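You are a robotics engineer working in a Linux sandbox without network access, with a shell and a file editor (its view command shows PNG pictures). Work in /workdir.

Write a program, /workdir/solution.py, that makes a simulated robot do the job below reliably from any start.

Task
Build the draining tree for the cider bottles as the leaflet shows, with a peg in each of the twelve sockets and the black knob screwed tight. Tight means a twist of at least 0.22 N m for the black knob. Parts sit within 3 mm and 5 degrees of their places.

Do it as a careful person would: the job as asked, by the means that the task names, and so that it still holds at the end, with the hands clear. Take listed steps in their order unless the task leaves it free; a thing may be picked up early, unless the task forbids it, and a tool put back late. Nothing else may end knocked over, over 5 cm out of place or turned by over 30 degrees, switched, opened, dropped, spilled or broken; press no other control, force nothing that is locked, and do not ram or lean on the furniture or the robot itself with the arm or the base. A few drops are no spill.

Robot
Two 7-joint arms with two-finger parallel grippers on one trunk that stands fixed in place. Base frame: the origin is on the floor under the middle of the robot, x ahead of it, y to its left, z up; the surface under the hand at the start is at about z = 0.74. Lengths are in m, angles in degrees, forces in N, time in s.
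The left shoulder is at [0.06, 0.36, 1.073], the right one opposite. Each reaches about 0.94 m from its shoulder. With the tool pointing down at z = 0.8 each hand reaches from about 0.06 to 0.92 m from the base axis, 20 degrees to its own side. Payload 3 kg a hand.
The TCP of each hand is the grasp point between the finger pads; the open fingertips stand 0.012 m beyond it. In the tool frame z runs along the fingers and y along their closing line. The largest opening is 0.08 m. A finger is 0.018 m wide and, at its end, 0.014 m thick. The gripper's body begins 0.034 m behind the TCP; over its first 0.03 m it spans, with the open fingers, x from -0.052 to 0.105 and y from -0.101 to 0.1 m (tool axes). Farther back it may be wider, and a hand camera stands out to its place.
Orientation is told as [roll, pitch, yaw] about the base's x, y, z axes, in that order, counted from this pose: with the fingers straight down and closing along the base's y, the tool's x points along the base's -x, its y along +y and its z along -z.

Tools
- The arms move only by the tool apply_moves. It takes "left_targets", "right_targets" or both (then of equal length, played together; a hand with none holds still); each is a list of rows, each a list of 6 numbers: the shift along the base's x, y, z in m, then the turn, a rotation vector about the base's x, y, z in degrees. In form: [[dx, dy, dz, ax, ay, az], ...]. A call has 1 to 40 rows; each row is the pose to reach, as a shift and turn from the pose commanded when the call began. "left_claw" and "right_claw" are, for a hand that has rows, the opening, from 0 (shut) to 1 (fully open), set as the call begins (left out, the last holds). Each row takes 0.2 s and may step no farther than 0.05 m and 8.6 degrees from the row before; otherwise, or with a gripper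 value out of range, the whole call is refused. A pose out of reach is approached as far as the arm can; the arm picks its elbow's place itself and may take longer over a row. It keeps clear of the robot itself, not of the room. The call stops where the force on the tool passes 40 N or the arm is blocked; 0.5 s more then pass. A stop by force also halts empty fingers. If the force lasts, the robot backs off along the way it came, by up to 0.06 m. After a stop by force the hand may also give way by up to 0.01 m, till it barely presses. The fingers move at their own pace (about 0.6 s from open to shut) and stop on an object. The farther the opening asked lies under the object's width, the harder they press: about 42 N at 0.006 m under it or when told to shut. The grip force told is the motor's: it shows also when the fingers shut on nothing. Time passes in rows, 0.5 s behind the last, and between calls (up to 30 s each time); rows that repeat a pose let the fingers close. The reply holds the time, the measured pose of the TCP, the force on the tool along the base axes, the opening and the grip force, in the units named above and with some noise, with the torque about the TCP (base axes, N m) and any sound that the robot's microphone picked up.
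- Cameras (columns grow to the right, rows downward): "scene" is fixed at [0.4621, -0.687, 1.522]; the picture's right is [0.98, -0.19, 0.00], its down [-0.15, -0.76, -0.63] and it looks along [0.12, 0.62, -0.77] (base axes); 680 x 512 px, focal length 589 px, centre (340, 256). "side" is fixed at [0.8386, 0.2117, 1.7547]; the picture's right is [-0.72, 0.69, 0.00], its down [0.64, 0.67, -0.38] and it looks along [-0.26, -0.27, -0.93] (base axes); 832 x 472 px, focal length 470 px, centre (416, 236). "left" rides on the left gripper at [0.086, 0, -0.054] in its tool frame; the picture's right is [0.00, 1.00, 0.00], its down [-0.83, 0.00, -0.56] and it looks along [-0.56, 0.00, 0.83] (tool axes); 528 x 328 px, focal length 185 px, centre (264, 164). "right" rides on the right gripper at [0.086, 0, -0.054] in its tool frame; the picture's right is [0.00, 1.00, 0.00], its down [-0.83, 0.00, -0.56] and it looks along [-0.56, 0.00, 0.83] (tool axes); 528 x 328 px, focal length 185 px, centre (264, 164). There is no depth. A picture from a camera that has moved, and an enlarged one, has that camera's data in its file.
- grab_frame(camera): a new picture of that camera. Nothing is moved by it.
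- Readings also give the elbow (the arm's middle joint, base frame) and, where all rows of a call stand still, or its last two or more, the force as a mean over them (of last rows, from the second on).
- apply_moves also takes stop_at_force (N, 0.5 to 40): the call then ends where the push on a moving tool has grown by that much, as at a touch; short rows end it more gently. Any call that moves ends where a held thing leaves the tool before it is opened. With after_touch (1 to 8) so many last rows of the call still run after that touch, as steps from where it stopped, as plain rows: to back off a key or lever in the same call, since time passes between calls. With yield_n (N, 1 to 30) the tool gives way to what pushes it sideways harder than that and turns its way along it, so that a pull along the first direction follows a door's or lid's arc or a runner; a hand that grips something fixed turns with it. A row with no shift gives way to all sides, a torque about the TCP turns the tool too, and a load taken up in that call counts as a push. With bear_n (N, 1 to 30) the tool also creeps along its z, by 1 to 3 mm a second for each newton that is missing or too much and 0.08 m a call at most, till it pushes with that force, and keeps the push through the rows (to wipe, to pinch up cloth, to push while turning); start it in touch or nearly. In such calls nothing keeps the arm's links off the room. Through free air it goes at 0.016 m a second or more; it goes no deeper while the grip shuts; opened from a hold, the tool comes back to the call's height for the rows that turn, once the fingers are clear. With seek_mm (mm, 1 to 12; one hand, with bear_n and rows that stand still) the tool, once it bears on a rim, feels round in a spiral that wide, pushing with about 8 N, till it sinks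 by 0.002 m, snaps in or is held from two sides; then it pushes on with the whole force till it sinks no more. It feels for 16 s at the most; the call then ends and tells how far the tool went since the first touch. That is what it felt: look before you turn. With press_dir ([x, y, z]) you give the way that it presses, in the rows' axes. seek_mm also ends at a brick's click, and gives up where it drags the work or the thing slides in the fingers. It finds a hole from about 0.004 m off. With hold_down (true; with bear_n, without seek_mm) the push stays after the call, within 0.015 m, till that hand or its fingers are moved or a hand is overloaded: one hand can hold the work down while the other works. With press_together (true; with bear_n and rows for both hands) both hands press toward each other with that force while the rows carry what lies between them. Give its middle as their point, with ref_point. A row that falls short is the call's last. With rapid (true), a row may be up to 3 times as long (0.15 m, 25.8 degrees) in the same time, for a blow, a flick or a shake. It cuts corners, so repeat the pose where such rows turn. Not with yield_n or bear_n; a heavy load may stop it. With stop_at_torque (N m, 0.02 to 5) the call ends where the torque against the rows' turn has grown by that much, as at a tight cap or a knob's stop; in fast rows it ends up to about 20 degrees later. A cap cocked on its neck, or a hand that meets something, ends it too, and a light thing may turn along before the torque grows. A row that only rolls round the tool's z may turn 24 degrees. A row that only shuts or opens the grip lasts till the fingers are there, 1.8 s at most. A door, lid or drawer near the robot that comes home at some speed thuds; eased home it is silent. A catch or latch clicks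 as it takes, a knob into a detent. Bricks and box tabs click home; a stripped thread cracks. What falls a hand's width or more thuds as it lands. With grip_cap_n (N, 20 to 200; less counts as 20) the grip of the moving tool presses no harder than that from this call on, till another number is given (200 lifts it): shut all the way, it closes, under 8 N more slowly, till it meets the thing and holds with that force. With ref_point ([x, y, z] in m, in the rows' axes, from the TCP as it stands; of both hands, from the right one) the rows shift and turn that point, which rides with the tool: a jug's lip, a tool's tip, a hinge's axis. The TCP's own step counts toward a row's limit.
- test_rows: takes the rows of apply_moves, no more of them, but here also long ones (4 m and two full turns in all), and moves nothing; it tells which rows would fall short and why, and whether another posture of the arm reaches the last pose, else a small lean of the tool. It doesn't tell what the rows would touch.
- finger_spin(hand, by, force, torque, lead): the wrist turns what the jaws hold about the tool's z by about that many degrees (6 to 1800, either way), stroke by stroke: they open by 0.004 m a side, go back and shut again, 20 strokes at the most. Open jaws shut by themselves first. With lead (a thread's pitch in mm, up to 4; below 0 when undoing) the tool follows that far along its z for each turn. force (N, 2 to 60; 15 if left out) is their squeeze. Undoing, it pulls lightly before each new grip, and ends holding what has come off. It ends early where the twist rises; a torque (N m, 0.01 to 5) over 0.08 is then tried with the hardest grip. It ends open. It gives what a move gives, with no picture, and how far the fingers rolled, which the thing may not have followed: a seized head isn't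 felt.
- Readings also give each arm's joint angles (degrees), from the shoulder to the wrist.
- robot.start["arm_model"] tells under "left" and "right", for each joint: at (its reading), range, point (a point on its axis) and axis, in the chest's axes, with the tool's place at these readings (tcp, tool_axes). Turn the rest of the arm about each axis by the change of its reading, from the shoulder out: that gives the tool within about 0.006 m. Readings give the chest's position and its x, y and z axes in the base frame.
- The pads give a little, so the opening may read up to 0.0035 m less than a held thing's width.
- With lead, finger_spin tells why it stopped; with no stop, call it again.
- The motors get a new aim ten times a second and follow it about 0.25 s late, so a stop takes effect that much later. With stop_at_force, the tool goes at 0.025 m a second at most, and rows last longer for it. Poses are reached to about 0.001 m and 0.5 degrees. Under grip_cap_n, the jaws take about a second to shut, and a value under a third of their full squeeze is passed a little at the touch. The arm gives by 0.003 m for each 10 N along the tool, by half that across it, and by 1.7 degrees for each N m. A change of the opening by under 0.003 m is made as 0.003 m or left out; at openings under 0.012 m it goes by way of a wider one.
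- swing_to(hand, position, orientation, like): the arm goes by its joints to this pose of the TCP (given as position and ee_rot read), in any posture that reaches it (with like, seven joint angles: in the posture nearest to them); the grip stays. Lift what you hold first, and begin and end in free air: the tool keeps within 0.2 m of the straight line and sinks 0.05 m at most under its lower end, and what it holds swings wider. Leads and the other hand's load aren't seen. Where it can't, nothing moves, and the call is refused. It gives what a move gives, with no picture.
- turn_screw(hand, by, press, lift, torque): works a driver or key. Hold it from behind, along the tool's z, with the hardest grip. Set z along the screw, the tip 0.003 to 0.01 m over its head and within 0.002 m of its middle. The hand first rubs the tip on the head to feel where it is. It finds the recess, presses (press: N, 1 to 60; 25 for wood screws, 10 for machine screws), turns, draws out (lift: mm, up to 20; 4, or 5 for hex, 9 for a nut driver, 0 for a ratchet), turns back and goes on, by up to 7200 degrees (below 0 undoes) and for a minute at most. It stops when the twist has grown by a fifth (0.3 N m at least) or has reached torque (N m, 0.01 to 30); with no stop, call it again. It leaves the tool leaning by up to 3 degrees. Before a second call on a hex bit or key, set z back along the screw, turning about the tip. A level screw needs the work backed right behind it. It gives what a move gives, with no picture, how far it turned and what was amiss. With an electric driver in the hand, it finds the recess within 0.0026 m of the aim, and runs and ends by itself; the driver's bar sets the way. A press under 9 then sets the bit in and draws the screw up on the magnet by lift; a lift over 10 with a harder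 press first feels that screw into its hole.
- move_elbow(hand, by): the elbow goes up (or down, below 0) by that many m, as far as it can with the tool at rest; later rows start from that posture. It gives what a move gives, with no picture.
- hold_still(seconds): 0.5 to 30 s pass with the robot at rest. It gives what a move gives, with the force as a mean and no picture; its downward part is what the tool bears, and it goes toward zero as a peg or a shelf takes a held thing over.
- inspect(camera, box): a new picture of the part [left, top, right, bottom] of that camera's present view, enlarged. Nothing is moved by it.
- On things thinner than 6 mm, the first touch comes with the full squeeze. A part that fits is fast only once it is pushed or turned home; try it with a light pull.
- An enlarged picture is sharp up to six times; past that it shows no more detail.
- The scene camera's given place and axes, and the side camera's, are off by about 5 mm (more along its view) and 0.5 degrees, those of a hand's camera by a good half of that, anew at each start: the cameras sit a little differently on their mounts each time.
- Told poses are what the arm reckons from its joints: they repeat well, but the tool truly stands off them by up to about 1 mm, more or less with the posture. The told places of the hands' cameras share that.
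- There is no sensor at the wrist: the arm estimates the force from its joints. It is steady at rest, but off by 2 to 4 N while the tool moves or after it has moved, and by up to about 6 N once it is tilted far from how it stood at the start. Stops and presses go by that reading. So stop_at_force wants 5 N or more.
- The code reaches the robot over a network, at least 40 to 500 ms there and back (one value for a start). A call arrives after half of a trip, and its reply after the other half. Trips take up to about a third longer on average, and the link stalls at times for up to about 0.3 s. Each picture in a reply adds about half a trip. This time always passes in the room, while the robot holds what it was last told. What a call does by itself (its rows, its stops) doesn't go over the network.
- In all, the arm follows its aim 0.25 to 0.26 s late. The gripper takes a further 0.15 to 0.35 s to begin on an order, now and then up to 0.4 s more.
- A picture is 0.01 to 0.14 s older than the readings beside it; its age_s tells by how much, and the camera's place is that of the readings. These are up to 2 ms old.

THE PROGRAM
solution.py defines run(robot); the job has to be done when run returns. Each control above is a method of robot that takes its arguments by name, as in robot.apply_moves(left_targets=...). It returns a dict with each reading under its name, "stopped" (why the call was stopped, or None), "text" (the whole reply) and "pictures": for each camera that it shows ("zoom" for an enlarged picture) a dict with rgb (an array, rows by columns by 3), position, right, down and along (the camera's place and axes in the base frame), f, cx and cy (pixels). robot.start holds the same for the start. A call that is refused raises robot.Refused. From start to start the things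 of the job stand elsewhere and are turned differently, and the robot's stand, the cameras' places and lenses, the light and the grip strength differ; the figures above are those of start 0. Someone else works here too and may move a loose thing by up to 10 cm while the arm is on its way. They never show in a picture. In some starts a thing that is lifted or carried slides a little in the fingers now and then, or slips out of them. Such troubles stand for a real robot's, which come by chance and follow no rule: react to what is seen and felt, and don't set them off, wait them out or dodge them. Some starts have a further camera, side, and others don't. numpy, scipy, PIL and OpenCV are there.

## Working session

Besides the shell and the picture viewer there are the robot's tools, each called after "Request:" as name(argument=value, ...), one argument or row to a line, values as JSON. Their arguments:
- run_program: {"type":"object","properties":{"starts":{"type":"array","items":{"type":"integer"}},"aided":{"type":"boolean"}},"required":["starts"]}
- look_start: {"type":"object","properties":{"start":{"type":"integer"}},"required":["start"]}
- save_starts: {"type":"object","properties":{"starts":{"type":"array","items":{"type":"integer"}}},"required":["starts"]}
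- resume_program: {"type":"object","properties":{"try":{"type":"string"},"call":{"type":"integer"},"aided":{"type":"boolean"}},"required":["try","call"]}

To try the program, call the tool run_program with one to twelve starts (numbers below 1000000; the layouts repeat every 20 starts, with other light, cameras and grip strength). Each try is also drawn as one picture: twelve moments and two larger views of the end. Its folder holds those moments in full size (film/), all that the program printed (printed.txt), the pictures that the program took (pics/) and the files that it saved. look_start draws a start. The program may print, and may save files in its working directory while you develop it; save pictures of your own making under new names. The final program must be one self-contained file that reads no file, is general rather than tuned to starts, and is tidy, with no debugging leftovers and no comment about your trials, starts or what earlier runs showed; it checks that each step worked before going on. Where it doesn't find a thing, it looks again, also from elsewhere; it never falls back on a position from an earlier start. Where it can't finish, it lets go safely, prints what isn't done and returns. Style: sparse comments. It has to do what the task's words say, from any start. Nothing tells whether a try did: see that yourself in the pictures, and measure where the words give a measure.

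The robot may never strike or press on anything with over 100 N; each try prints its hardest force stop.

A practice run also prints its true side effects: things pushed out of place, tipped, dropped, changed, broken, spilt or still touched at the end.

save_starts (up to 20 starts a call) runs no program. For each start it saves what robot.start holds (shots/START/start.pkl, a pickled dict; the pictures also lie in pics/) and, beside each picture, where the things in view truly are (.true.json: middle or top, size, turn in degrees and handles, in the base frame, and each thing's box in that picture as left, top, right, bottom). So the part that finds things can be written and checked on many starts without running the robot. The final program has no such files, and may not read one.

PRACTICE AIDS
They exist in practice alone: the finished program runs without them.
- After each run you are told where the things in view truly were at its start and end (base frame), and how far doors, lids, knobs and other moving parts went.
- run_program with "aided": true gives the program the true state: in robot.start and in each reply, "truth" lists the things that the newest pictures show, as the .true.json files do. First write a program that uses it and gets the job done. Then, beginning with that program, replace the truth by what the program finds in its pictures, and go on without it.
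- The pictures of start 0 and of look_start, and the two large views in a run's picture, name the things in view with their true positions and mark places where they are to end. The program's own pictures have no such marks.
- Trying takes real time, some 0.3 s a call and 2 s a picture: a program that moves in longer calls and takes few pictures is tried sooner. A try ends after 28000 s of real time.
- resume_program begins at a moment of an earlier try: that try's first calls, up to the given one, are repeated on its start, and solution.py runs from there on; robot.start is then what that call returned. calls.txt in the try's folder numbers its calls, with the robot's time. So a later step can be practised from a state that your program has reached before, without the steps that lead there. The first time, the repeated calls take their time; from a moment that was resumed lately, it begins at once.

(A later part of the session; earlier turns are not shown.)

View /workdir/v/scene0.png

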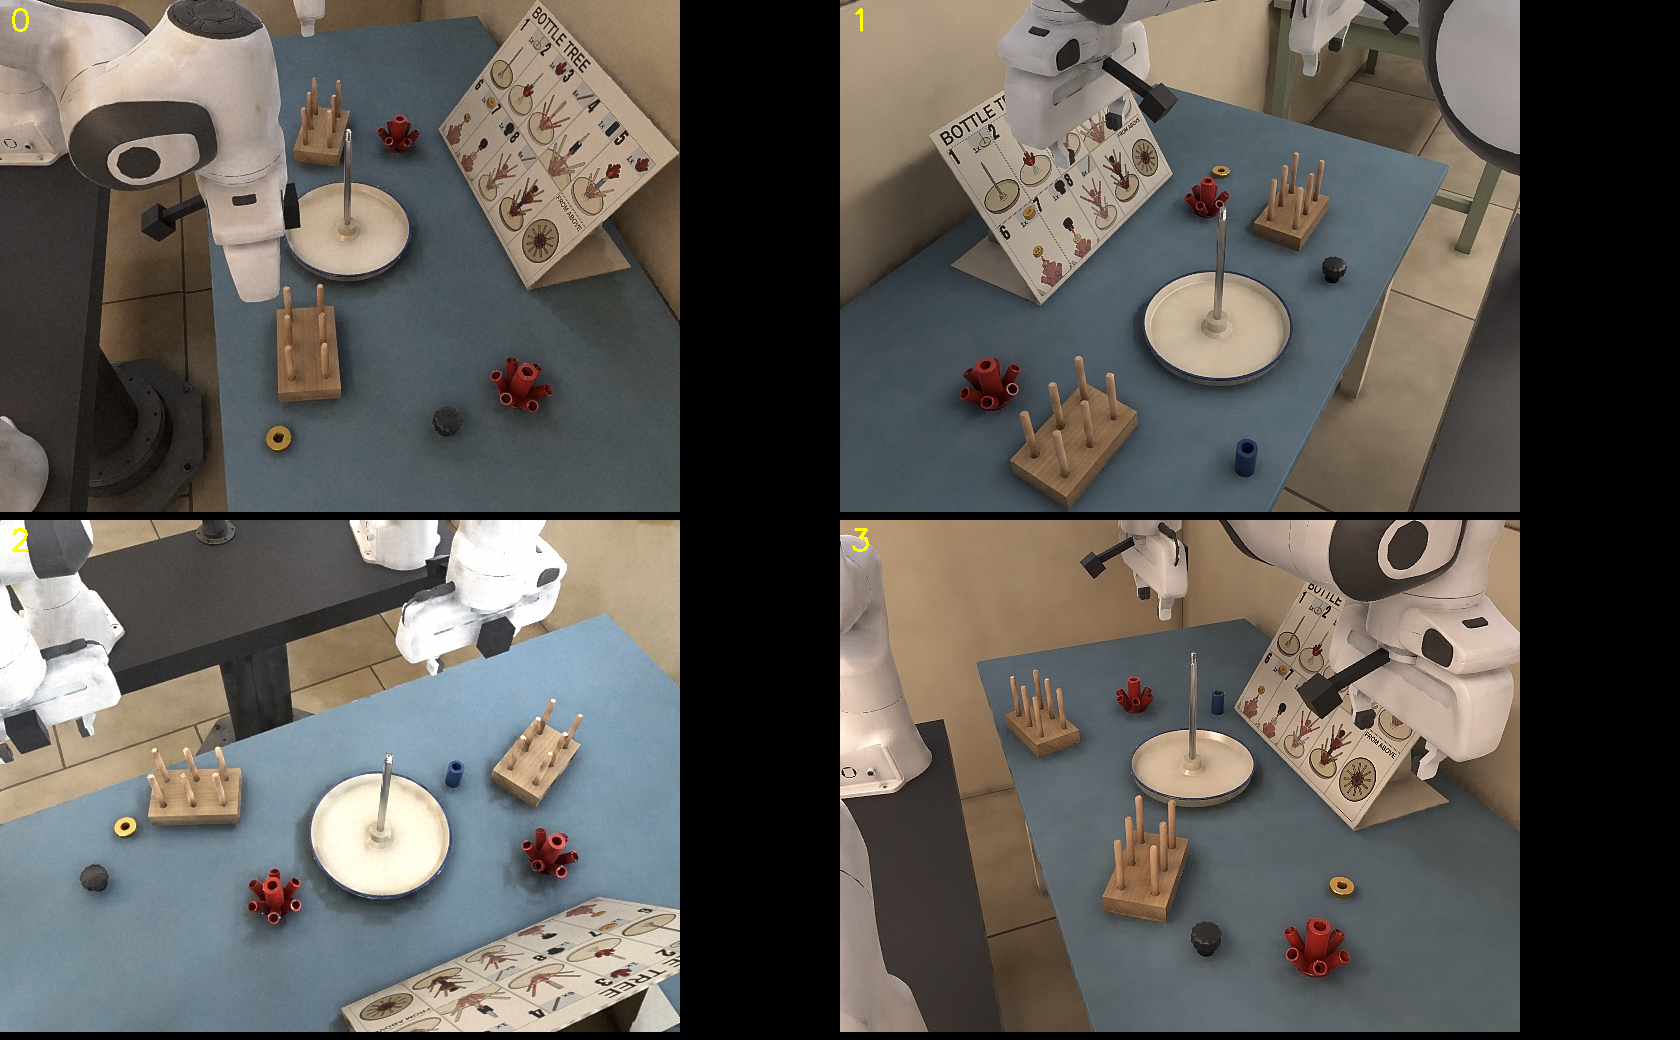

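View /workdir/v/scene4.png

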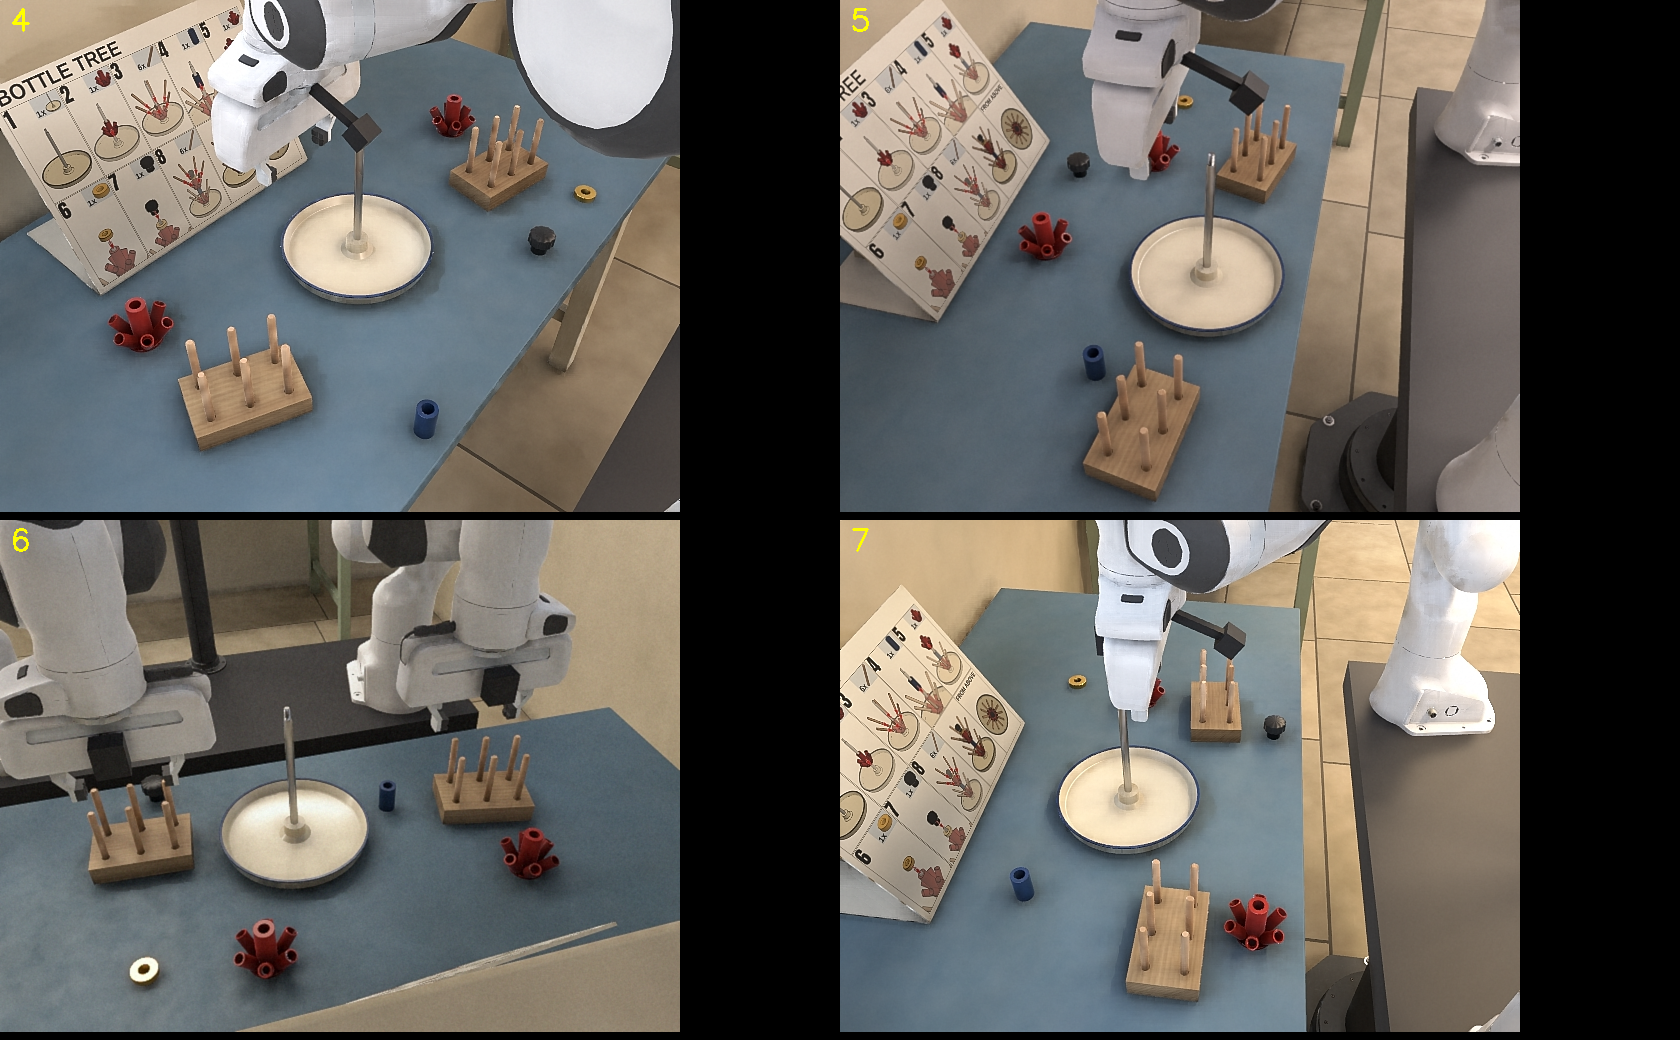

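View /workdir/v/scene8.png

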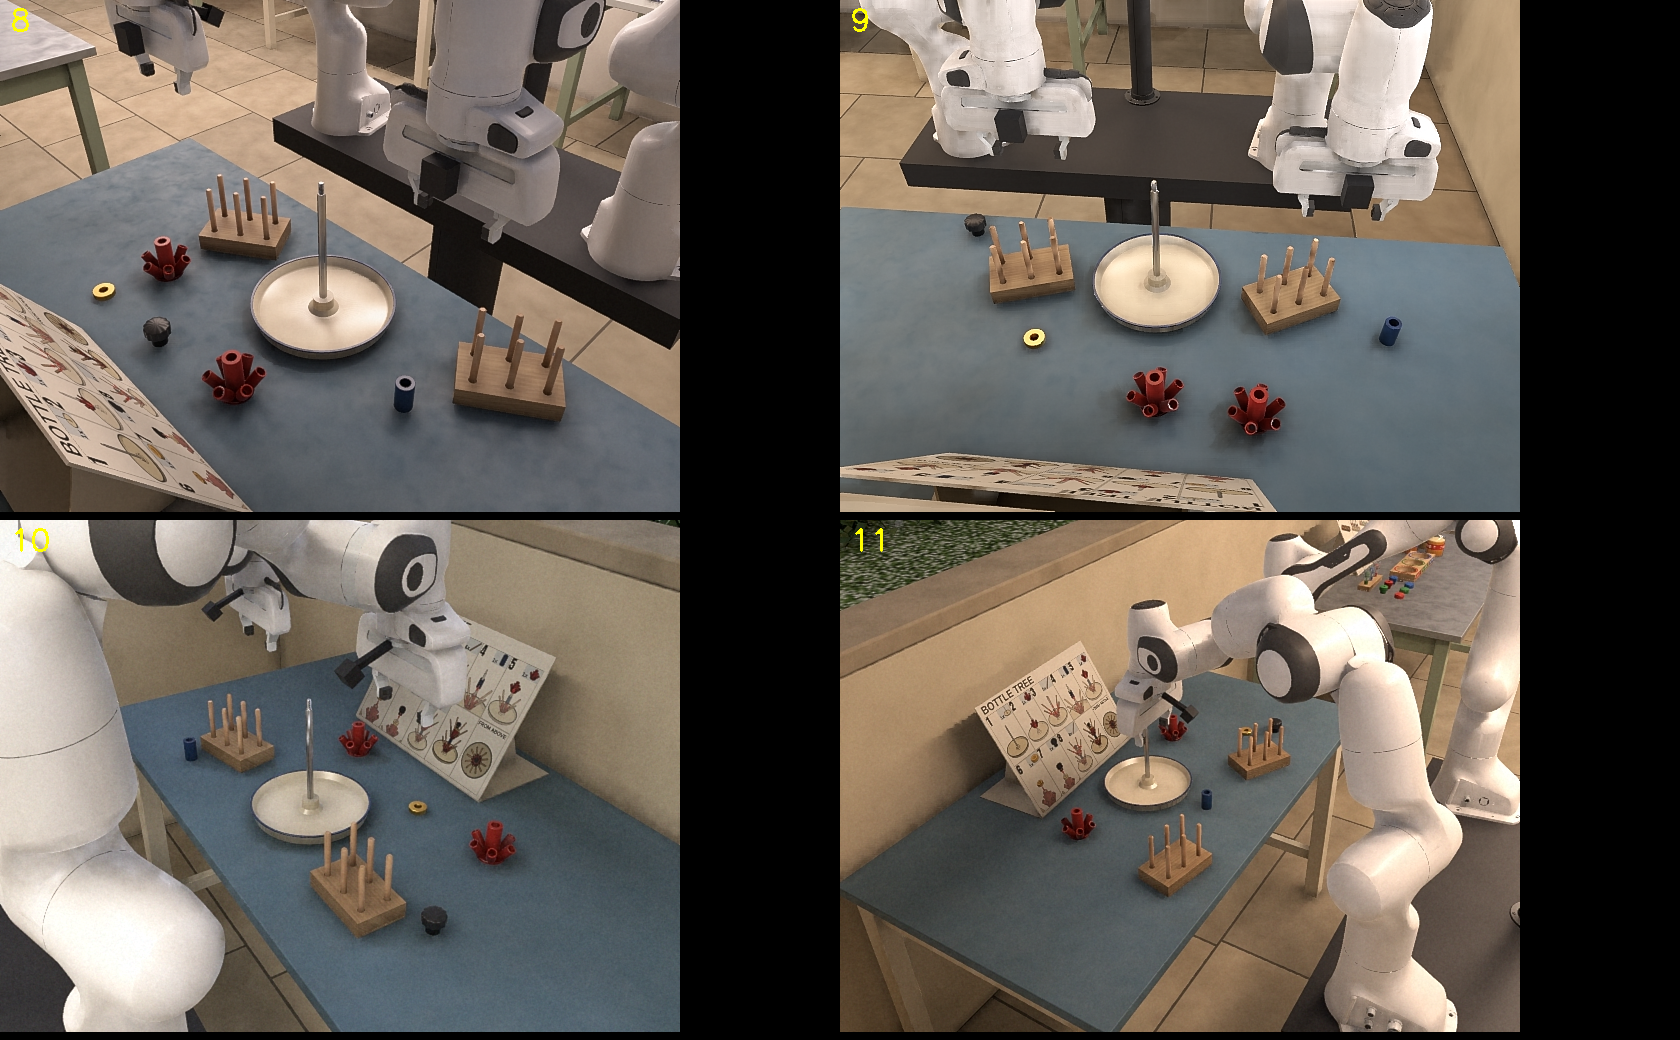

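```bash
cd /workdir; cat > solution.py <<'EOF'
import numpy as np, pickle
from PIL import Image
from scipy.spatial.transform import Rotation as Rot

def run(robot):
    print(robot.start.keys())
    print(robot.start.get('truth'))
    r=robot.apply_moves(left_targets=[[0.01*i,-0.01*i,0.0,0,-2.5*i,0] for i in range(1,11)])
    print(r['text'], r.keys(), r['pictures'].keys())
    r=robot.grab_frame(camera='left')
    print(r['text'], r.keys(), r['pictures'].keys())
    r=robot.inspect(camera='left',box=[130,60,400,260])
    print(r['text'], {k:(v if k!='rgb' else v.shape) for k,v in r['pictures']['zoom'].items()})
    for box in ([430,0,680,290],[320,110,380,160],[480,345,560,420],[420,400,470,445],[255,415,305,460],[310,200,390,260]):
        r=robot.inspect(camera='scene',box=box)
        print(r['text'], {k:(v if k!='rgb' else v.shape) for k,v in r['pictures']['zoom'].items()})
    for box in ([410,360,475,420],[590,320,640,355],[395,220,445,280],[350,115,395,150]):
        r=robot.inspect(camera='side',box=box)
        print(r['text'], {k:(v if k!='rgb' else v.shape) for k,v in r['pictures']['zoom'].items()})
EOF
```

```text
(no output)
```

Request:
run_program(
  starts=[0],
  aided=true,
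)

```text
start 0: the program ran to its end; ended at 4 s after 13 calls; force stops 0; side effects: none; picture: runs/002_start0/film.png
truly, at the start (base frame, m): enamel drip dish middle [0.602, -0.02, 0.856], turned -72.0 degrees; six-socket hub middle [0.75, 0.197, 0.773], turned 104.0 degrees; tree peg middle [0.598, 0.29, 0.799], turned -111.0 degrees; tree peg middle [0.581, 0.245, 0.799], turned -111.0 degrees; tree peg middle [0.564, 0.2, 0.799], turned -111.0 degrees; tree peg middle [0.643, 0.273, 0.799], turned -111.0 degrees; tree peg middle [0.626, 0.228, 0.799], turned -111.0 degrees; tree peg middle [0.608, 0.183, 0.799], turned -111.0 degrees; six-socket hub middle [0.782, -0.366, 0.773], turned 152.0 degrees; tree peg middle [0.477, -0.2, 0.799], turned -96.0 degrees; tree peg middle [0.472, -0.248, 0.799], turned -96.0 degrees; tree peg middle [0.466, -0.295, 0.799], turned -96.0 degrees; tree peg middle [0.525, -0.205, 0.799], turned -96.0 degrees; tree peg middle [0.519, -0.253, 0.799], turned -96.0 degrees; tree peg middle [0.514, -0.301, 0.799], turned -96.0 degrees; blue spacer middle [0.413, 0.372, 0.762], turned 160.0 degrees
truly, at the end (base frame, m): enamel drip dish middle [0.602, -0.02, 0.856], turned -72.0 degrees; six-socket hub middle [0.75, 0.197, 0.773], turned 104.0 degrees; tree peg middle [0.598, 0.29, 0.799], turned -111.0 degrees; tree peg middle [0.581, 0.245, 0.799], turned -111.0 degrees; tree peg middle [0.564, 0.2, 0.799], turned -111.0 degrees; tree peg middle [0.643, 0.273, 0.799], turned -111.0 degrees; tree peg middle [0.626, 0.228, 0.799], turned -111.0 degrees; tree peg middle [0.608, 0.183, 0.799], turned -111.0 degrees; six-socket hub middle [0.782, -0.366, 0.773], turned 152.0 degrees; tree peg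 middle [0.477, -0.2, 0.799], turned -96.0 degrees; tree peg middle [0.472, -0.248, 0.799], turned -96.0 degrees; tree peg middle [0.466, -0.295, 0.799], turned -96.0 degrees; tree peg middle [0.525, -0.205, 0.799], turned -96.0 degrees; tree peg middle [0.519, -0.253, 0.799], turned -96.0 degrees; tree peg middle [0.514, -0.301, 0.799], turned -96.0 degrees; blue spacer middle [0.413, 0.372, 0.762], turned 160.0 degrees
7.6, 'cy': 1495.0, 'age_s': 0.017, 'rgb': (512, 680, 3)}
6.83 times; it has an f, cx and cy of its own {'position': array([ 0.4621, -0.687 ,  1.522 ]), 'right': array([ 0.982, -0.189,  0.   ]), 'down': array([-0.1465, -0.7608, -0.6323]), 'along': array([ 0.1195,  0.6209, -0.7748]), 'f': 4022.8, 'cx': -888.8, 'cy': -607.6, 'age_s': 0.026, 'rgb': (512, 680, 3)}
11.38 times; it has an f, cx and cy of its own {'position': array([ 0.4621, -0.687 ,  1.522 ]), 'right': array([ 0.982, -0.189,  0.   ]), 'down': array([-0.1465, -0.7608, -0.6323]), 'along': array([ 0.1195,  0.6209, -0.7748]), 'f': 6704.7, 'cx': -854.7, 'cy': -1638.4, 'age_s': 0.026, 'rgb': (512, 680, 3)}
11.38 times; it has an f, cx and cy of its own {'position': array([ 0.4621, -0.687 ,  1.522 ]), 'right': array([ 0.982, -0.189,  0.   ]), 'down': array([-0.1465, -0.7608, -0.6323]), 'along': array([ 0.1195,  0.6209, -0.7748]), 'f': 6704.7, 'cx': 1022.7, 'cy': -1809.1, 'age_s': 0.026, 'rgb': (512, 680, 3)}
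8.50 times; it has an f, cx and cy of its own {'position': array([ 0.4621, -0.687 ,  1.522 ]), 'right': array([ 0.982, -0.189,  0.   ]), 'down': array([-0.1465, -0.7608, -0.6323]), 'along': array([ 0.1195,  0.6209, -0.7748]), 'f': 5008.9, 'cx': 255.0, 'cy': 477.0, 'age_s': 0.036, 'rgb': (512, 680, 3)}
7.87 times; it has an f, cx and cy of its own {'position': array([0.8386, 0.2117, 1.7547]), 'right': array([-0.7195,  0.6945,  0.    ]), 'down': array([ 0.6434,  0.6665, -0.3765]), 'along': array([-0.2615, -0.2709, -0.9264]), 'f': 3697.5, 'cx': 207.5, 'cy': -975.5, 'age_s': 0.028, 'rgb': (472, 832, 3)}
13.49 times; it has an f, cx and cy of its own {'position': array([0.8386, 0.2117, 1.7547]), 'right': array([-0.7195,  0.6945,  0.    ]), 'down': array([ 0.6434,  0.6665, -0.3765]), 'along': array([-0.2615, -0.2709, -0.9264]), 'f': 6338.6, 'cx': -2267.7, 'cy': -1132.8, 'age_s': 0.038, 'rgb': (472, 832, 3)}
7.87 times; it has an f, cx and cy of its own {'position': array([0.8386, 0.2117, 1.7547]), 'right': array([-0.7195,  0.6945,  0.    ]), 'down': array([ 0.6434,  0.6665, -0.3765]), 'along': array([-0.2615, -0.2709, -0.9264]), 'f': 3697.5, 'cx': 384.5, 'cy': 125.9, 'age_s': 0.014, 'rgb': (472, 832, 3)}
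13.49 times; it has an f, cx and cy of its own {'position': array([0.8386, 0.2117, 1.7547]), 'right': array([-0.7195,  0.6945,  0.    ]), 'down': array([ 0.6434,  0.6665, -0.3765]), 'along': array([-0.2615, -0.2709, -0.9264]), 'f': 6338.6, 'cx': 1002.6, 'cy': 1631.8, 'age_s': 0.014, 'rgb': (472, 832, 3)}
```

```bash
cd /workdir; ls -R runs/002_start0; head -c 5000 runs/002_start0/printed.txt | tail -c 2500; grep -v "^\[{" runs/002_start0/printed.txt | sed -n 2,40p | cut -c1-400; cat runs/002_start0/calls.txt
```

```text
runs/002_start0:
calls.txt
film
film.png
pics
printed.txt
solution.py

runs/002_start0/film:
00_0s.png
01_0s.png
02_0s.png
03_0s.png
04_0s.png
05_0s.png
06_4s.png
07_4s.png
08_4s.png
09_4s.png
10_4s.png
11_4s.png

runs/002_start0/pics:
000_left.json
000_left.png
000_right.json
000_right.png
000_scene.json
000_scene.png
000_side.json
000_side.png
002_left.json
002_left.png
003_zoom.json
003_zoom.png
004_zoom.json
004_zoom.png
005_zoom.json
005_zoom.png
006_zoom.json
006_zoom.png
007_zoom.json
007_zoom.png
008_zoom.json
008_zoom.png
009_zoom.json
009_zoom.png
010_zoom.json
010_zoom.png
011_zoom.json
011_zoom.png
012_zoom.json
012_zoom.png
013_zoom.json
013_zoom.png
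854]}, {'name': 'blue spacer', 'centre': [0.413, 0.372, 0.762], 'size': [0.026, 0.025, 0.045], 'yaw': 160.0, 'tilt': 0, 'foot_top_z': [0.74, 0.785]}]
time_s: 2.8
left_position: [0.6609, 0.0231, 1.0885]
left_ee_rot: [0.1, -25.1, 0.0]
left_ft_force: [0.9, 0.5, 0.0]
left_wrist_torque: [-0.16, 0.04, 0.03]
left_finger_gap: 0.08
left_grasp_force: 0.1
left_joint angles: [26.8, 13.9, 4.9, 104.6, -21.3, 41.8, 44.8]
left_elbow: [0.1959, 0.284, 1.36]
right_position: [0.4453, -0.2577, 1.0138]
right_ee_rot: [0.0, 0.0, -0.1]
right_ft_force: [0.8, -1.3, 0.7]
right_wrist_torque: [0.14, -0.11, 0.01]
right_finger_gap: 0.08
right_grasp_force: 0.1
right_joint angles: [9.5, -21.8, 5.4, 150.5, 2.5, 51.3, 12.9]
right_elbow: [0.0181, -0.3589, 1.397]
left joints allow a turn about the tool's z of: [260.0, -80.0]
chest position: [-0.0001, -0.0001, 1.0731]
chest axes: [[1.0, 0.0, -0.0001], [0.0, 1.0, 0.0], [0.0001, 0.0, 1.0]] dict_keys(['stopped', 'text', 'time_s', 'left_position', 'left_ee_rot', 'left_ft_force', 'left_wrist_torque', 'left_finger_gap', 'left_grasp_force', 'left_joint angles', 'left_elbow', 'right_position', 'right_ee_rot', 'right_ft_force', 'right_wrist_torque', 'right_finger_gap', 'right_grasp_force', 'right_joint angles', 'right_elbow', "left joints allow a turn about the tool's z of", 'chest position', 'chest axes', 'truth', 'pictures']) dict_keys([])
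taken dict_keys(['stopped', 'text', 'taken', 'truth', 'pictures']) dict_keys(['left'])
1.64 times; it has an f, cx and cy of its own {'position': array([0.5618, 0.0225, 1.1004]), 'right': array([-0.0025,  1.    ,  0.0011]), 'down': array([5.118e-01, 4.000e-04, 8.590e-01]), 'along': array([ 0.859 ,  0.0027, -0.5118]), 'f': 303.5, 'cx': 262.4, 'cy': 170.6, 'age_s': 0.044, 'rgb': (328, 528, 3)}
1.77 times; it has an f, cx and cy of its own {'position': array([ 0.4621, -0.687 ,  1.522 ]), 'right': array([ 0.982, -0.189,  0.   ]), 'down': array([-0.1465, -0.7608, -0.6323]), 'along': array([ 0.1195,  0.6209, -0.7748]), 'f': 1040.4, 'cx': 79.7, 'cy': 452.0, 'age_s': 0.017, 'rgb': (512, 680, 3)}
10.24 times; it has an f, cx and cy of its own {'position': array([ 0.4621, -0.687 ,  1.522 ]), 'right': array([ 0.982, -0.189,  0.   ]), 'down': array([-0.1465, -0.7608, -0.6323]), 'along': array([ 0.1195,  0.6209, -0.7748]), 'f': 6034.2, 'cx': 237.6, 'cy': 1495.0, 'age_s': 0.017, 'rgb': (512, 680, 3)}
6.83 times; it has an f, cx and cy of its own {'position': array([ 0.4621, -0.687 ,  1.522 ]), 'right': array([ 0.982, -0.189,  0. time_s: 2.8
left_position: [0.6609, 0.0231, 1.0885]
left_ee_rot: [0.1, -25.1, 0.0]
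left_ft_force: [0.9, 0.5, 0.0]
left_wrist_torque: [-0.16, 0.04, 0.03]
left_finger_gap: 0.08
left_grasp_force: 0.1
left_joint angles: [26.8, 13.9, 4.9, 104.6, -21.3, 41.8, 44.8]
left_elbow: [0.1959, 0.284, 1.36]
right_position: [0.4453, -0.2577, 1.0138]
right_ee_rot: [0.0, 0.0, -0.1]
right_ft_force: [0.8, -1.3, 0.7]
right_wrist_torque: [0.14, -0.11, 0.01]
right_finger_gap: 0.08
right_grasp_force: 0.1
right_joint angles: [9.5, -21.8, 5.4, 150.5, 2.5, 51.3, 12.9]
right_elbow: [0.0181, -0.3589, 1.397]
left joints allow a turn about the tool's z of: [260.0, -80.0]
chest position: [-0.0001, -0.0001, 1.0731]
chest axes: [[1.0, 0.0, -0.0001], [0.0, 1.0, 0.0], [0.0001, 0.0, 1.0]] dict_keys(['stopped', 'text', 'time_s', 'left_position', 'left_ee_rot', 'left_ft_force', 'left_wrist_torque', 'left_finger_gap', 'left_grasp_force', 'left_joint angles', 'left_elbow', 'right_position', 'right_ee_rot', 'right_ft_force', 'right_wrist_torque', 'right_finger_gap', 'right_grasp_force', 'right_joint angles', 'right_e
taken dict_keys(['stopped', 'text', 'taken', 'truth', 'pictures']) dict_keys(['left'])
1.64 times; it has an f, cx and cy of its own {'position': array([0.5618, 0.0225, 1.1004]), 'right': array([-0.0025,  1.    ,  0.0011]), 'down': array([5.118e-01, 4.000e-04, 8.590e-01]), 'along': array([ 0.859 ,  0.0027, -0.5118]), 'f': 303.5, 'cx': 262.4, 'cy': 170.6, 'age_s': 0.044, 'rgb': (328, 528, 3)}
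1.77 times; it has an f, cx and cy of its own {'position': array([ 0.4621, -0.687 ,  1.522 ]), 'right': array([ 0.982, -0.189,  0.   ]), 'down': array([-0.1465, -0.7608, -0.6323]), 'along': array([ 0.1195,  0.6209, -0.7748]), 'f': 1040.4, 'cx': 79.7, 'cy': 452.0, 'age_s': 0.017, 'rgb': (512, 680, 3)}
10.24 times; it has an f, cx and cy of its own {'position': array([ 0.4621, -0.687 ,  1.522 ]), 'right': array([ 0.982, -0.189,  0.   ]), 'down': array([-0.1465, -0.7608, -0.6323]), 'along': array([ 0.1195,  0.6209, -0.7748]), 'f': 6034.2, 'cx': 237.6, 'cy': 1495.0, 'age_s': 0.017, 'rgb': (512, 680, 3)}
6.83 times; it has an f, cx and cy of its own {'position': array([ 0.4621, -0.687 ,  1.522 ]), 'right': array([ 0.982, -0.189,  0.   ]), 'down': array([-0.1465, -0.7608, -0.6323]), 'along': array([ 0.1195,  0.6209, -0.7748]), 'f': 4022.8, 'cx': -888.8, 'cy': -607.6, 'age_s': 0.026, 'rgb': (512, 680, 3)}
11.38 times; it has an f, cx and cy of its own {'position': array([ 0.4621, -0.687 ,  1.522 ]), 'right': array([ 0.982, -0.189,  0.   ]), 'down': array([-0.1465, -0.7608, -0.6323]), 'along': array([ 0.1195,  0.6209, -0.7748]), 'f': 6704.7, 'cx': -854.7, 'cy': -1638.4, 'age_s': 0.026, 'rgb': (512, 680, 3)}
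11.38 times; it has an f, cx and cy of its own {'position': array([ 0.4621, -0.687 ,  1.522 ]), 'right': array([ 0.982, -0.189,  0.   ]), 'down': array([-0.1465, -0.7608, -0.6323]), 'along': array([ 0.1195,  0.6209, -0.7748]), 'f': 6704.7, 'cx': 1022.7, 'cy': -1809.1, 'age_s': 0.026, 'rgb': (512, 680, 3)}
8.50 times; it has an f, cx and cy of its own {'position': array([ 0.4621, -0.687 ,  1.522 ]), 'right': array([ 0.982, -0.189,  0.   ]), 'down': array([-0.1465, -0.7608, -0.6323]), 'along': array([ 0.1195,  0.6209, -0.7748]), 'f': 5008.9, 'cx': 255.0, 'cy': 477.0, 'age_s': 0.036, 'rgb': (512, 680, 3)}
7.87 times; it has an f, cx and cy of its own {'position': array([0.8386, 0.2117, 1.7547]), 'right': array([-0.7195,  0.6945,  0.    ]), 'down': array([ 0.6434,  0.6665, -0.3765]), 'along': array([-0.2615, -0.2709, -0.9264]), 'f': 3697.5, 'cx': 207.5, 'cy': -975.5, 'age_s': 0.028, 'rgb': (472, 832, 3)}
13.49 times; it has an f, cx and cy of its own {'position': array([0.8386, 0.2117, 1.7547]), 'right': array([-0.7195,  0.6945,  0.    ]), 'down': array([ 0.6434,  0.6665, -0.3765]), 'along': array([-0.2615, -0.2709, -0.9264]), 'f': 6338.6, 'cx': -2267.7, 'cy': -1132.8, 'age_s': 0.038, 'rgb': (472, 832, 3)}
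7.87 times; it has an f, cx and cy of its own {'position': array([0.8386, 0.2117, 1.7547]), 'right': array([-0.7195,  0.6945,  0.    ]), 'down': array([ 0.6434,  0.6665, -0.3765]), 'along': array([-0.2615, -0.2709, -0.9264]), 'f': 3697.5, 'cx': 384.5, 'cy': 125.9, 'age_s': 0.014, 'rgb': (472, 832, 3)}
13.49 times; it has an f, cx and cy of its own {'position': array([0.8386, 0.2117, 1.7547]), 'right': array([-0.7195,  0.6945,  0.    ]), 'down': array([ 0.6434,  0.6665, -0.3765]), 'along': array([-0.2615, -0.2709, -0.9264]), 'f': 6338.6, 'cx': 1002.6, 'cy': 1631.8, 'age_s': 0.014, 'rgb': (472, 832, 3)}
1 2.8 s apply_moves
2 2.8 s grab_frame
3 2.9 s inspect
4 3.0 s inspect
5 3.1 s inspect
6 3.2 s inspect
7 3.3 s inspect
8 3.4 s inspect
9 3.5 s inspect
10 3.6 s inspect
11 3.7 s inspect
12 3.8 s inspect
13 3.9 s inspect
```

View /workdir/runs/002_start0/film.png

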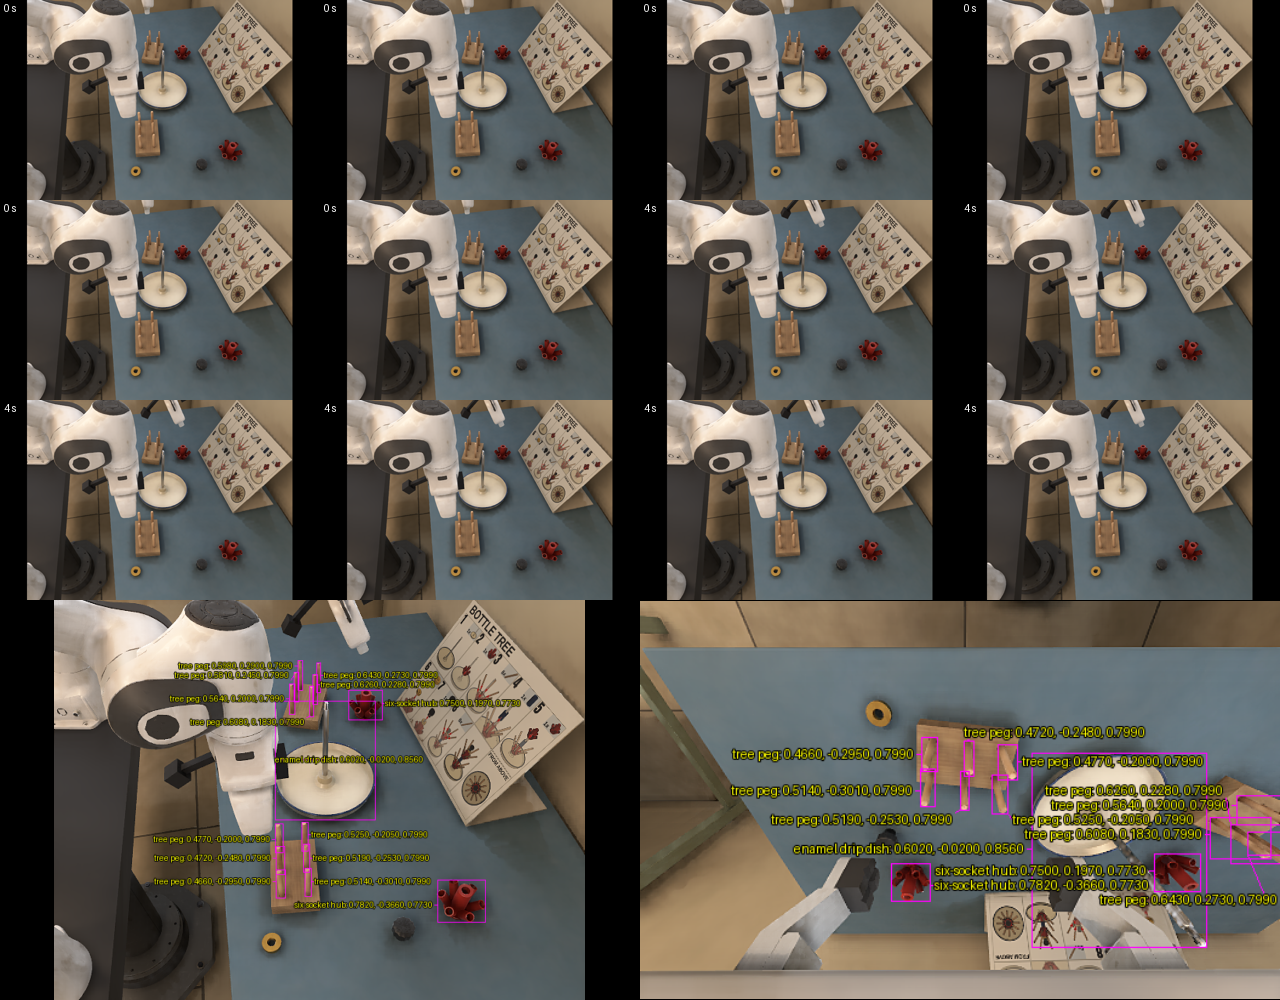

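```bash
cd /workdir; cat > mont.py <<'EOF'
import sys, cv2, numpy as np
def mont(files,out,cols=2,scale=1.0,label=True):
    ims=[cv2.imread(f) if isinstance(f,str) else f for f in files]
    if scale!=1: ims=[cv2.resize(i,None,fx=scale,fy=scale,interpolation=cv2.INTER_AREA if scale<1 else cv2.INTER_CUBIC) for i in ims]
    H=max(i.shape[0] for i in ims); W=max(i.shape[1] for i in ims)
    rows=(len(ims)+cols-1)//cols
    o=np.zeros((rows*H,cols*W,3),np.uint8)
    for k,i in enumerate(ims):
        y,x=(k//cols)*H,(k%cols)*W
        o[y:y+i.shape[0],x:x+i.shape[1]]=i
        if label and isinstance(files[k],str): cv2.putText(o,files[k].split('/')[-1][:-4],(x+4,y+16),0,0.5,(0,255,255),1)
    cv2.imwrite(out,o)
if __name__=='__main__':
    mont(sys.argv[4:],sys.argv[1],int(sys.argv[2]),float(sys.argv[3]))
EOF
P=runs/002_start0/pics; python3 mont.py v/a.png 2 1 $P/003_zoom.png $P/004_zoom.png $P/005_zoom.png $P/006_zoom.png;  python3 mont.py v/b.png 3 0.8 $P/007_zoom.png $P/008_zoom.png $P/009_zoom.png $P/010_zoom.png $P/011_zoom.png $P/012_zoom.png
```

```text
(no output)
```

View /workdir/v/a.png

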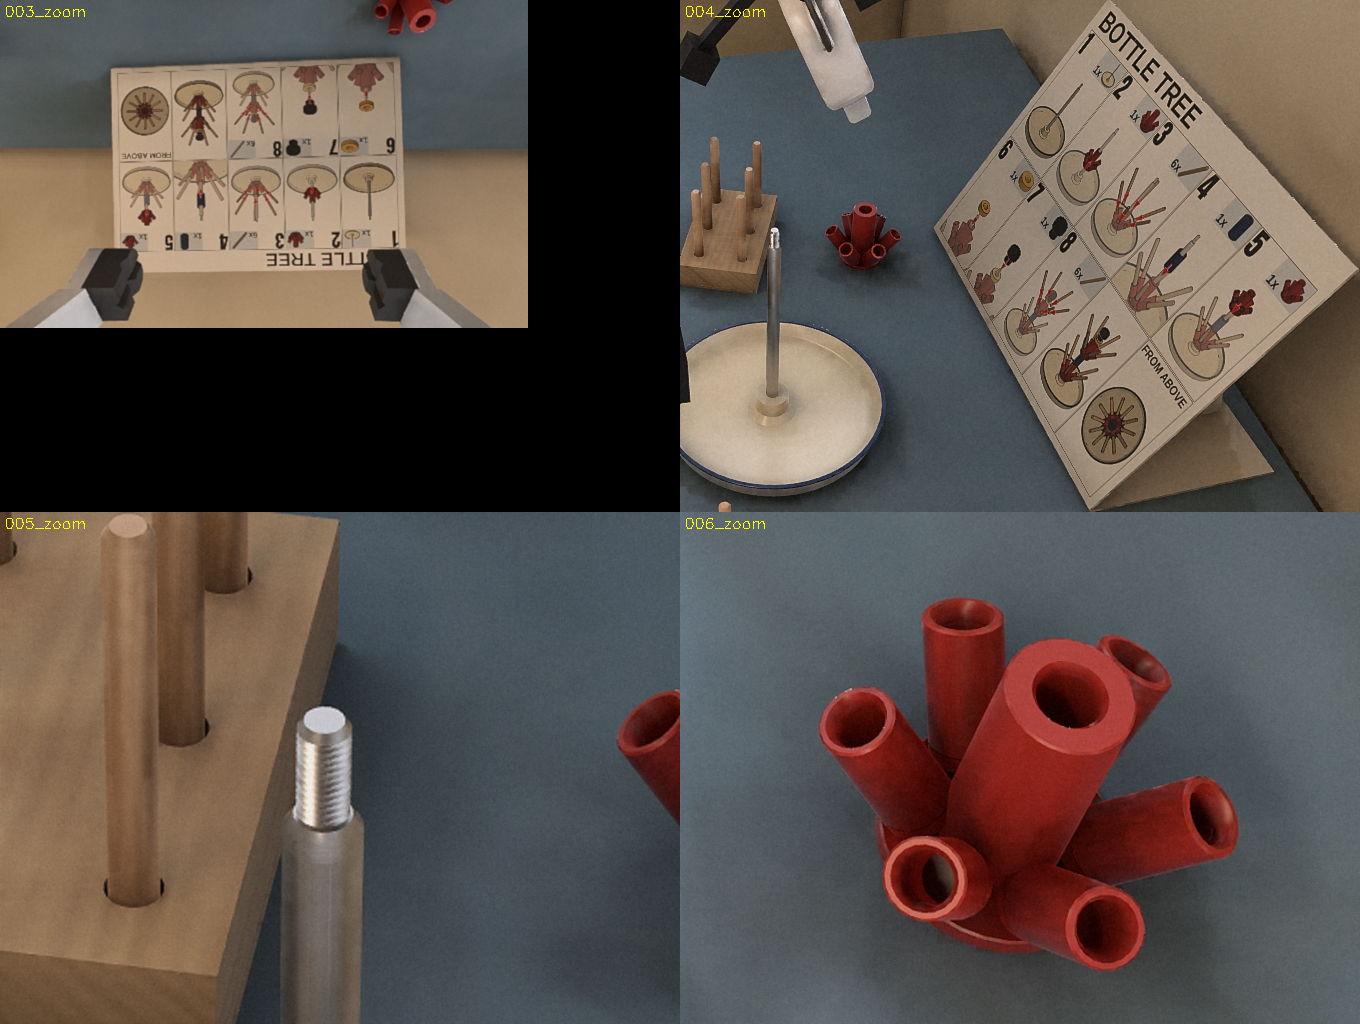

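View /workdir/v/b.png

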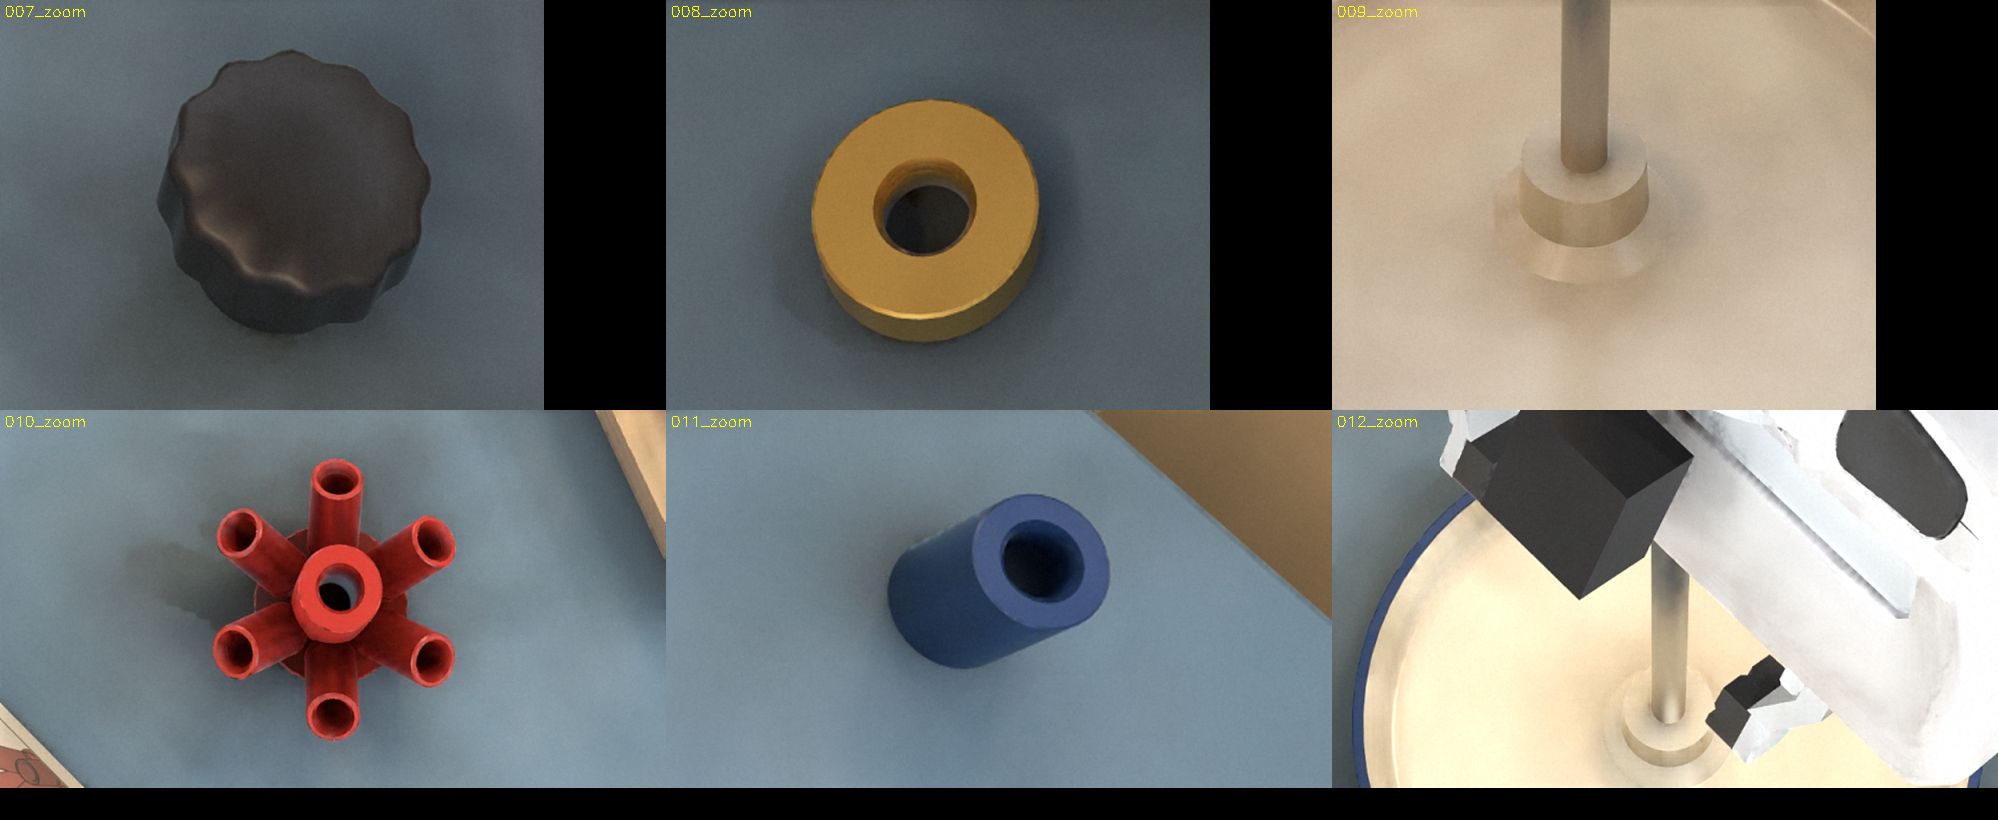

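```bash
cd /workdir; cat > solution.py <<'EOF'
import numpy as np, pickle
def run(robot):
    r=robot.apply_moves(left_targets=[[0.01*i,-0.01*i,0.0,0,-2.5*i,0] for i in range(1,11)])
    # zoom px -> px
    for (x0,y0,x1,y1) in [(110,60,260,165),(250,55,405,165),(110,155,260,260),(250,150,405,260),(112,75,175,150)]:
        b=[264+(x0-262.4)/1.64,164+(y0-170.6)/1.64,264+(x1-262.4)/1.64,164+(y1-170.6)/1.64]
        robot.inspect(camera='left',box=[int(v) for v in b])
EOF
```

```text
(no output)
```

Request:
run_program(
  starts=[0],
  aided=true,
)

```text
start 0: the program ran to its end; ended at 3 s after 6 calls; force stops 0; side effects: none; picture: runs/003_start0/film.png
truly, at the start (base frame, m): enamel drip dish middle [0.602, -0.02, 0.856], turned -72.0 degrees; six-socket hub middle [0.75, 0.197, 0.773], turned 104.0 degrees; tree peg middle [0.598, 0.29, 0.799], turned -111.0 degrees; tree peg middle [0.581, 0.245, 0.799], turned -111.0 degrees; tree peg middle [0.564, 0.2, 0.799], turned -111.0 degrees; tree peg middle [0.643, 0.273, 0.799], turned -111.0 degrees; tree peg middle [0.626, 0.228, 0.799], turned -111.0 degrees; tree peg middle [0.608, 0.183, 0.799], turned -111.0 degrees; six-socket hub middle [0.782, -0.366, 0.773], turned 152.0 degrees; tree peg middle [0.477, -0.2, 0.799], turned -96.0 degrees; tree peg middle [0.472, -0.248, 0.799], turned -96.0 degrees; tree peg middle [0.466, -0.295, 0.799], turned -96.0 degrees; tree peg middle [0.525, -0.205, 0.799], turned -96.0 degrees; tree peg middle [0.519, -0.253, 0.799], turned -96.0 degrees; tree peg middle [0.514, -0.301, 0.799], turned -96.0 degrees; blue spacer middle [0.413, 0.372, 0.762], turned 160.0 degrees
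truly, at the end (base frame, m): enamel drip dish middle [0.602, -0.02, 0.856], turned -72.0 degrees; six-socket hub middle [0.75, 0.197, 0.773], turned 104.0 degrees; tree peg middle [0.598, 0.29, 0.799], turned -111.0 degrees; tree peg middle [0.581, 0.245, 0.799], turned -111.0 degrees; tree peg middle [0.564, 0.2, 0.799], turned -111.0 degrees; tree peg middle [0.643, 0.273, 0.799], turned -111.0 degrees; tree peg middle [0.626, 0.228, 0.799], turned -111.0 degrees; tree peg middle [0.608, 0.183, 0.799], turned -111.0 degrees; six-socket hub middle [0.782, -0.366, 0.773], turned 152.0 degrees; tree peg middle [0.477, -0.2, 0.799], turned -96.0 degrees; tree peg middle [0.472, -0.248, 0.799], turned -96.0 degrees; tree peg middle [0.466, -0.295, 0.799], turned -96.0 degrees; tree peg middle [0.525, -0.205, 0.799], turned -96.0 degrees; tree peg middle [0.519, -0.253, 0.799], turned -96.0 degrees; tree peg middle [0.514, -0.301, 0.799], turned -96.0 degrees; blue spacer middle [0.413, 0.372, 0.762], turned 160.0 degrees
```

```bash
cd /workdir; ls runs; P=$(ls -d runs/* | tail -1)/pics; python3 -c "
import cv2,glob
from mont import mont
f=sorted(glob.glob('$P/*zoom.png'))
ims=[cv2.rotate(cv2.imread(x),cv2.ROTATE_180) for x in f]
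mont([ims[3],ims[2],ims[1],ims[0],ims[4]],'v/a.png',2,1.7)
"
```

```text
002_start0
003_start0
```

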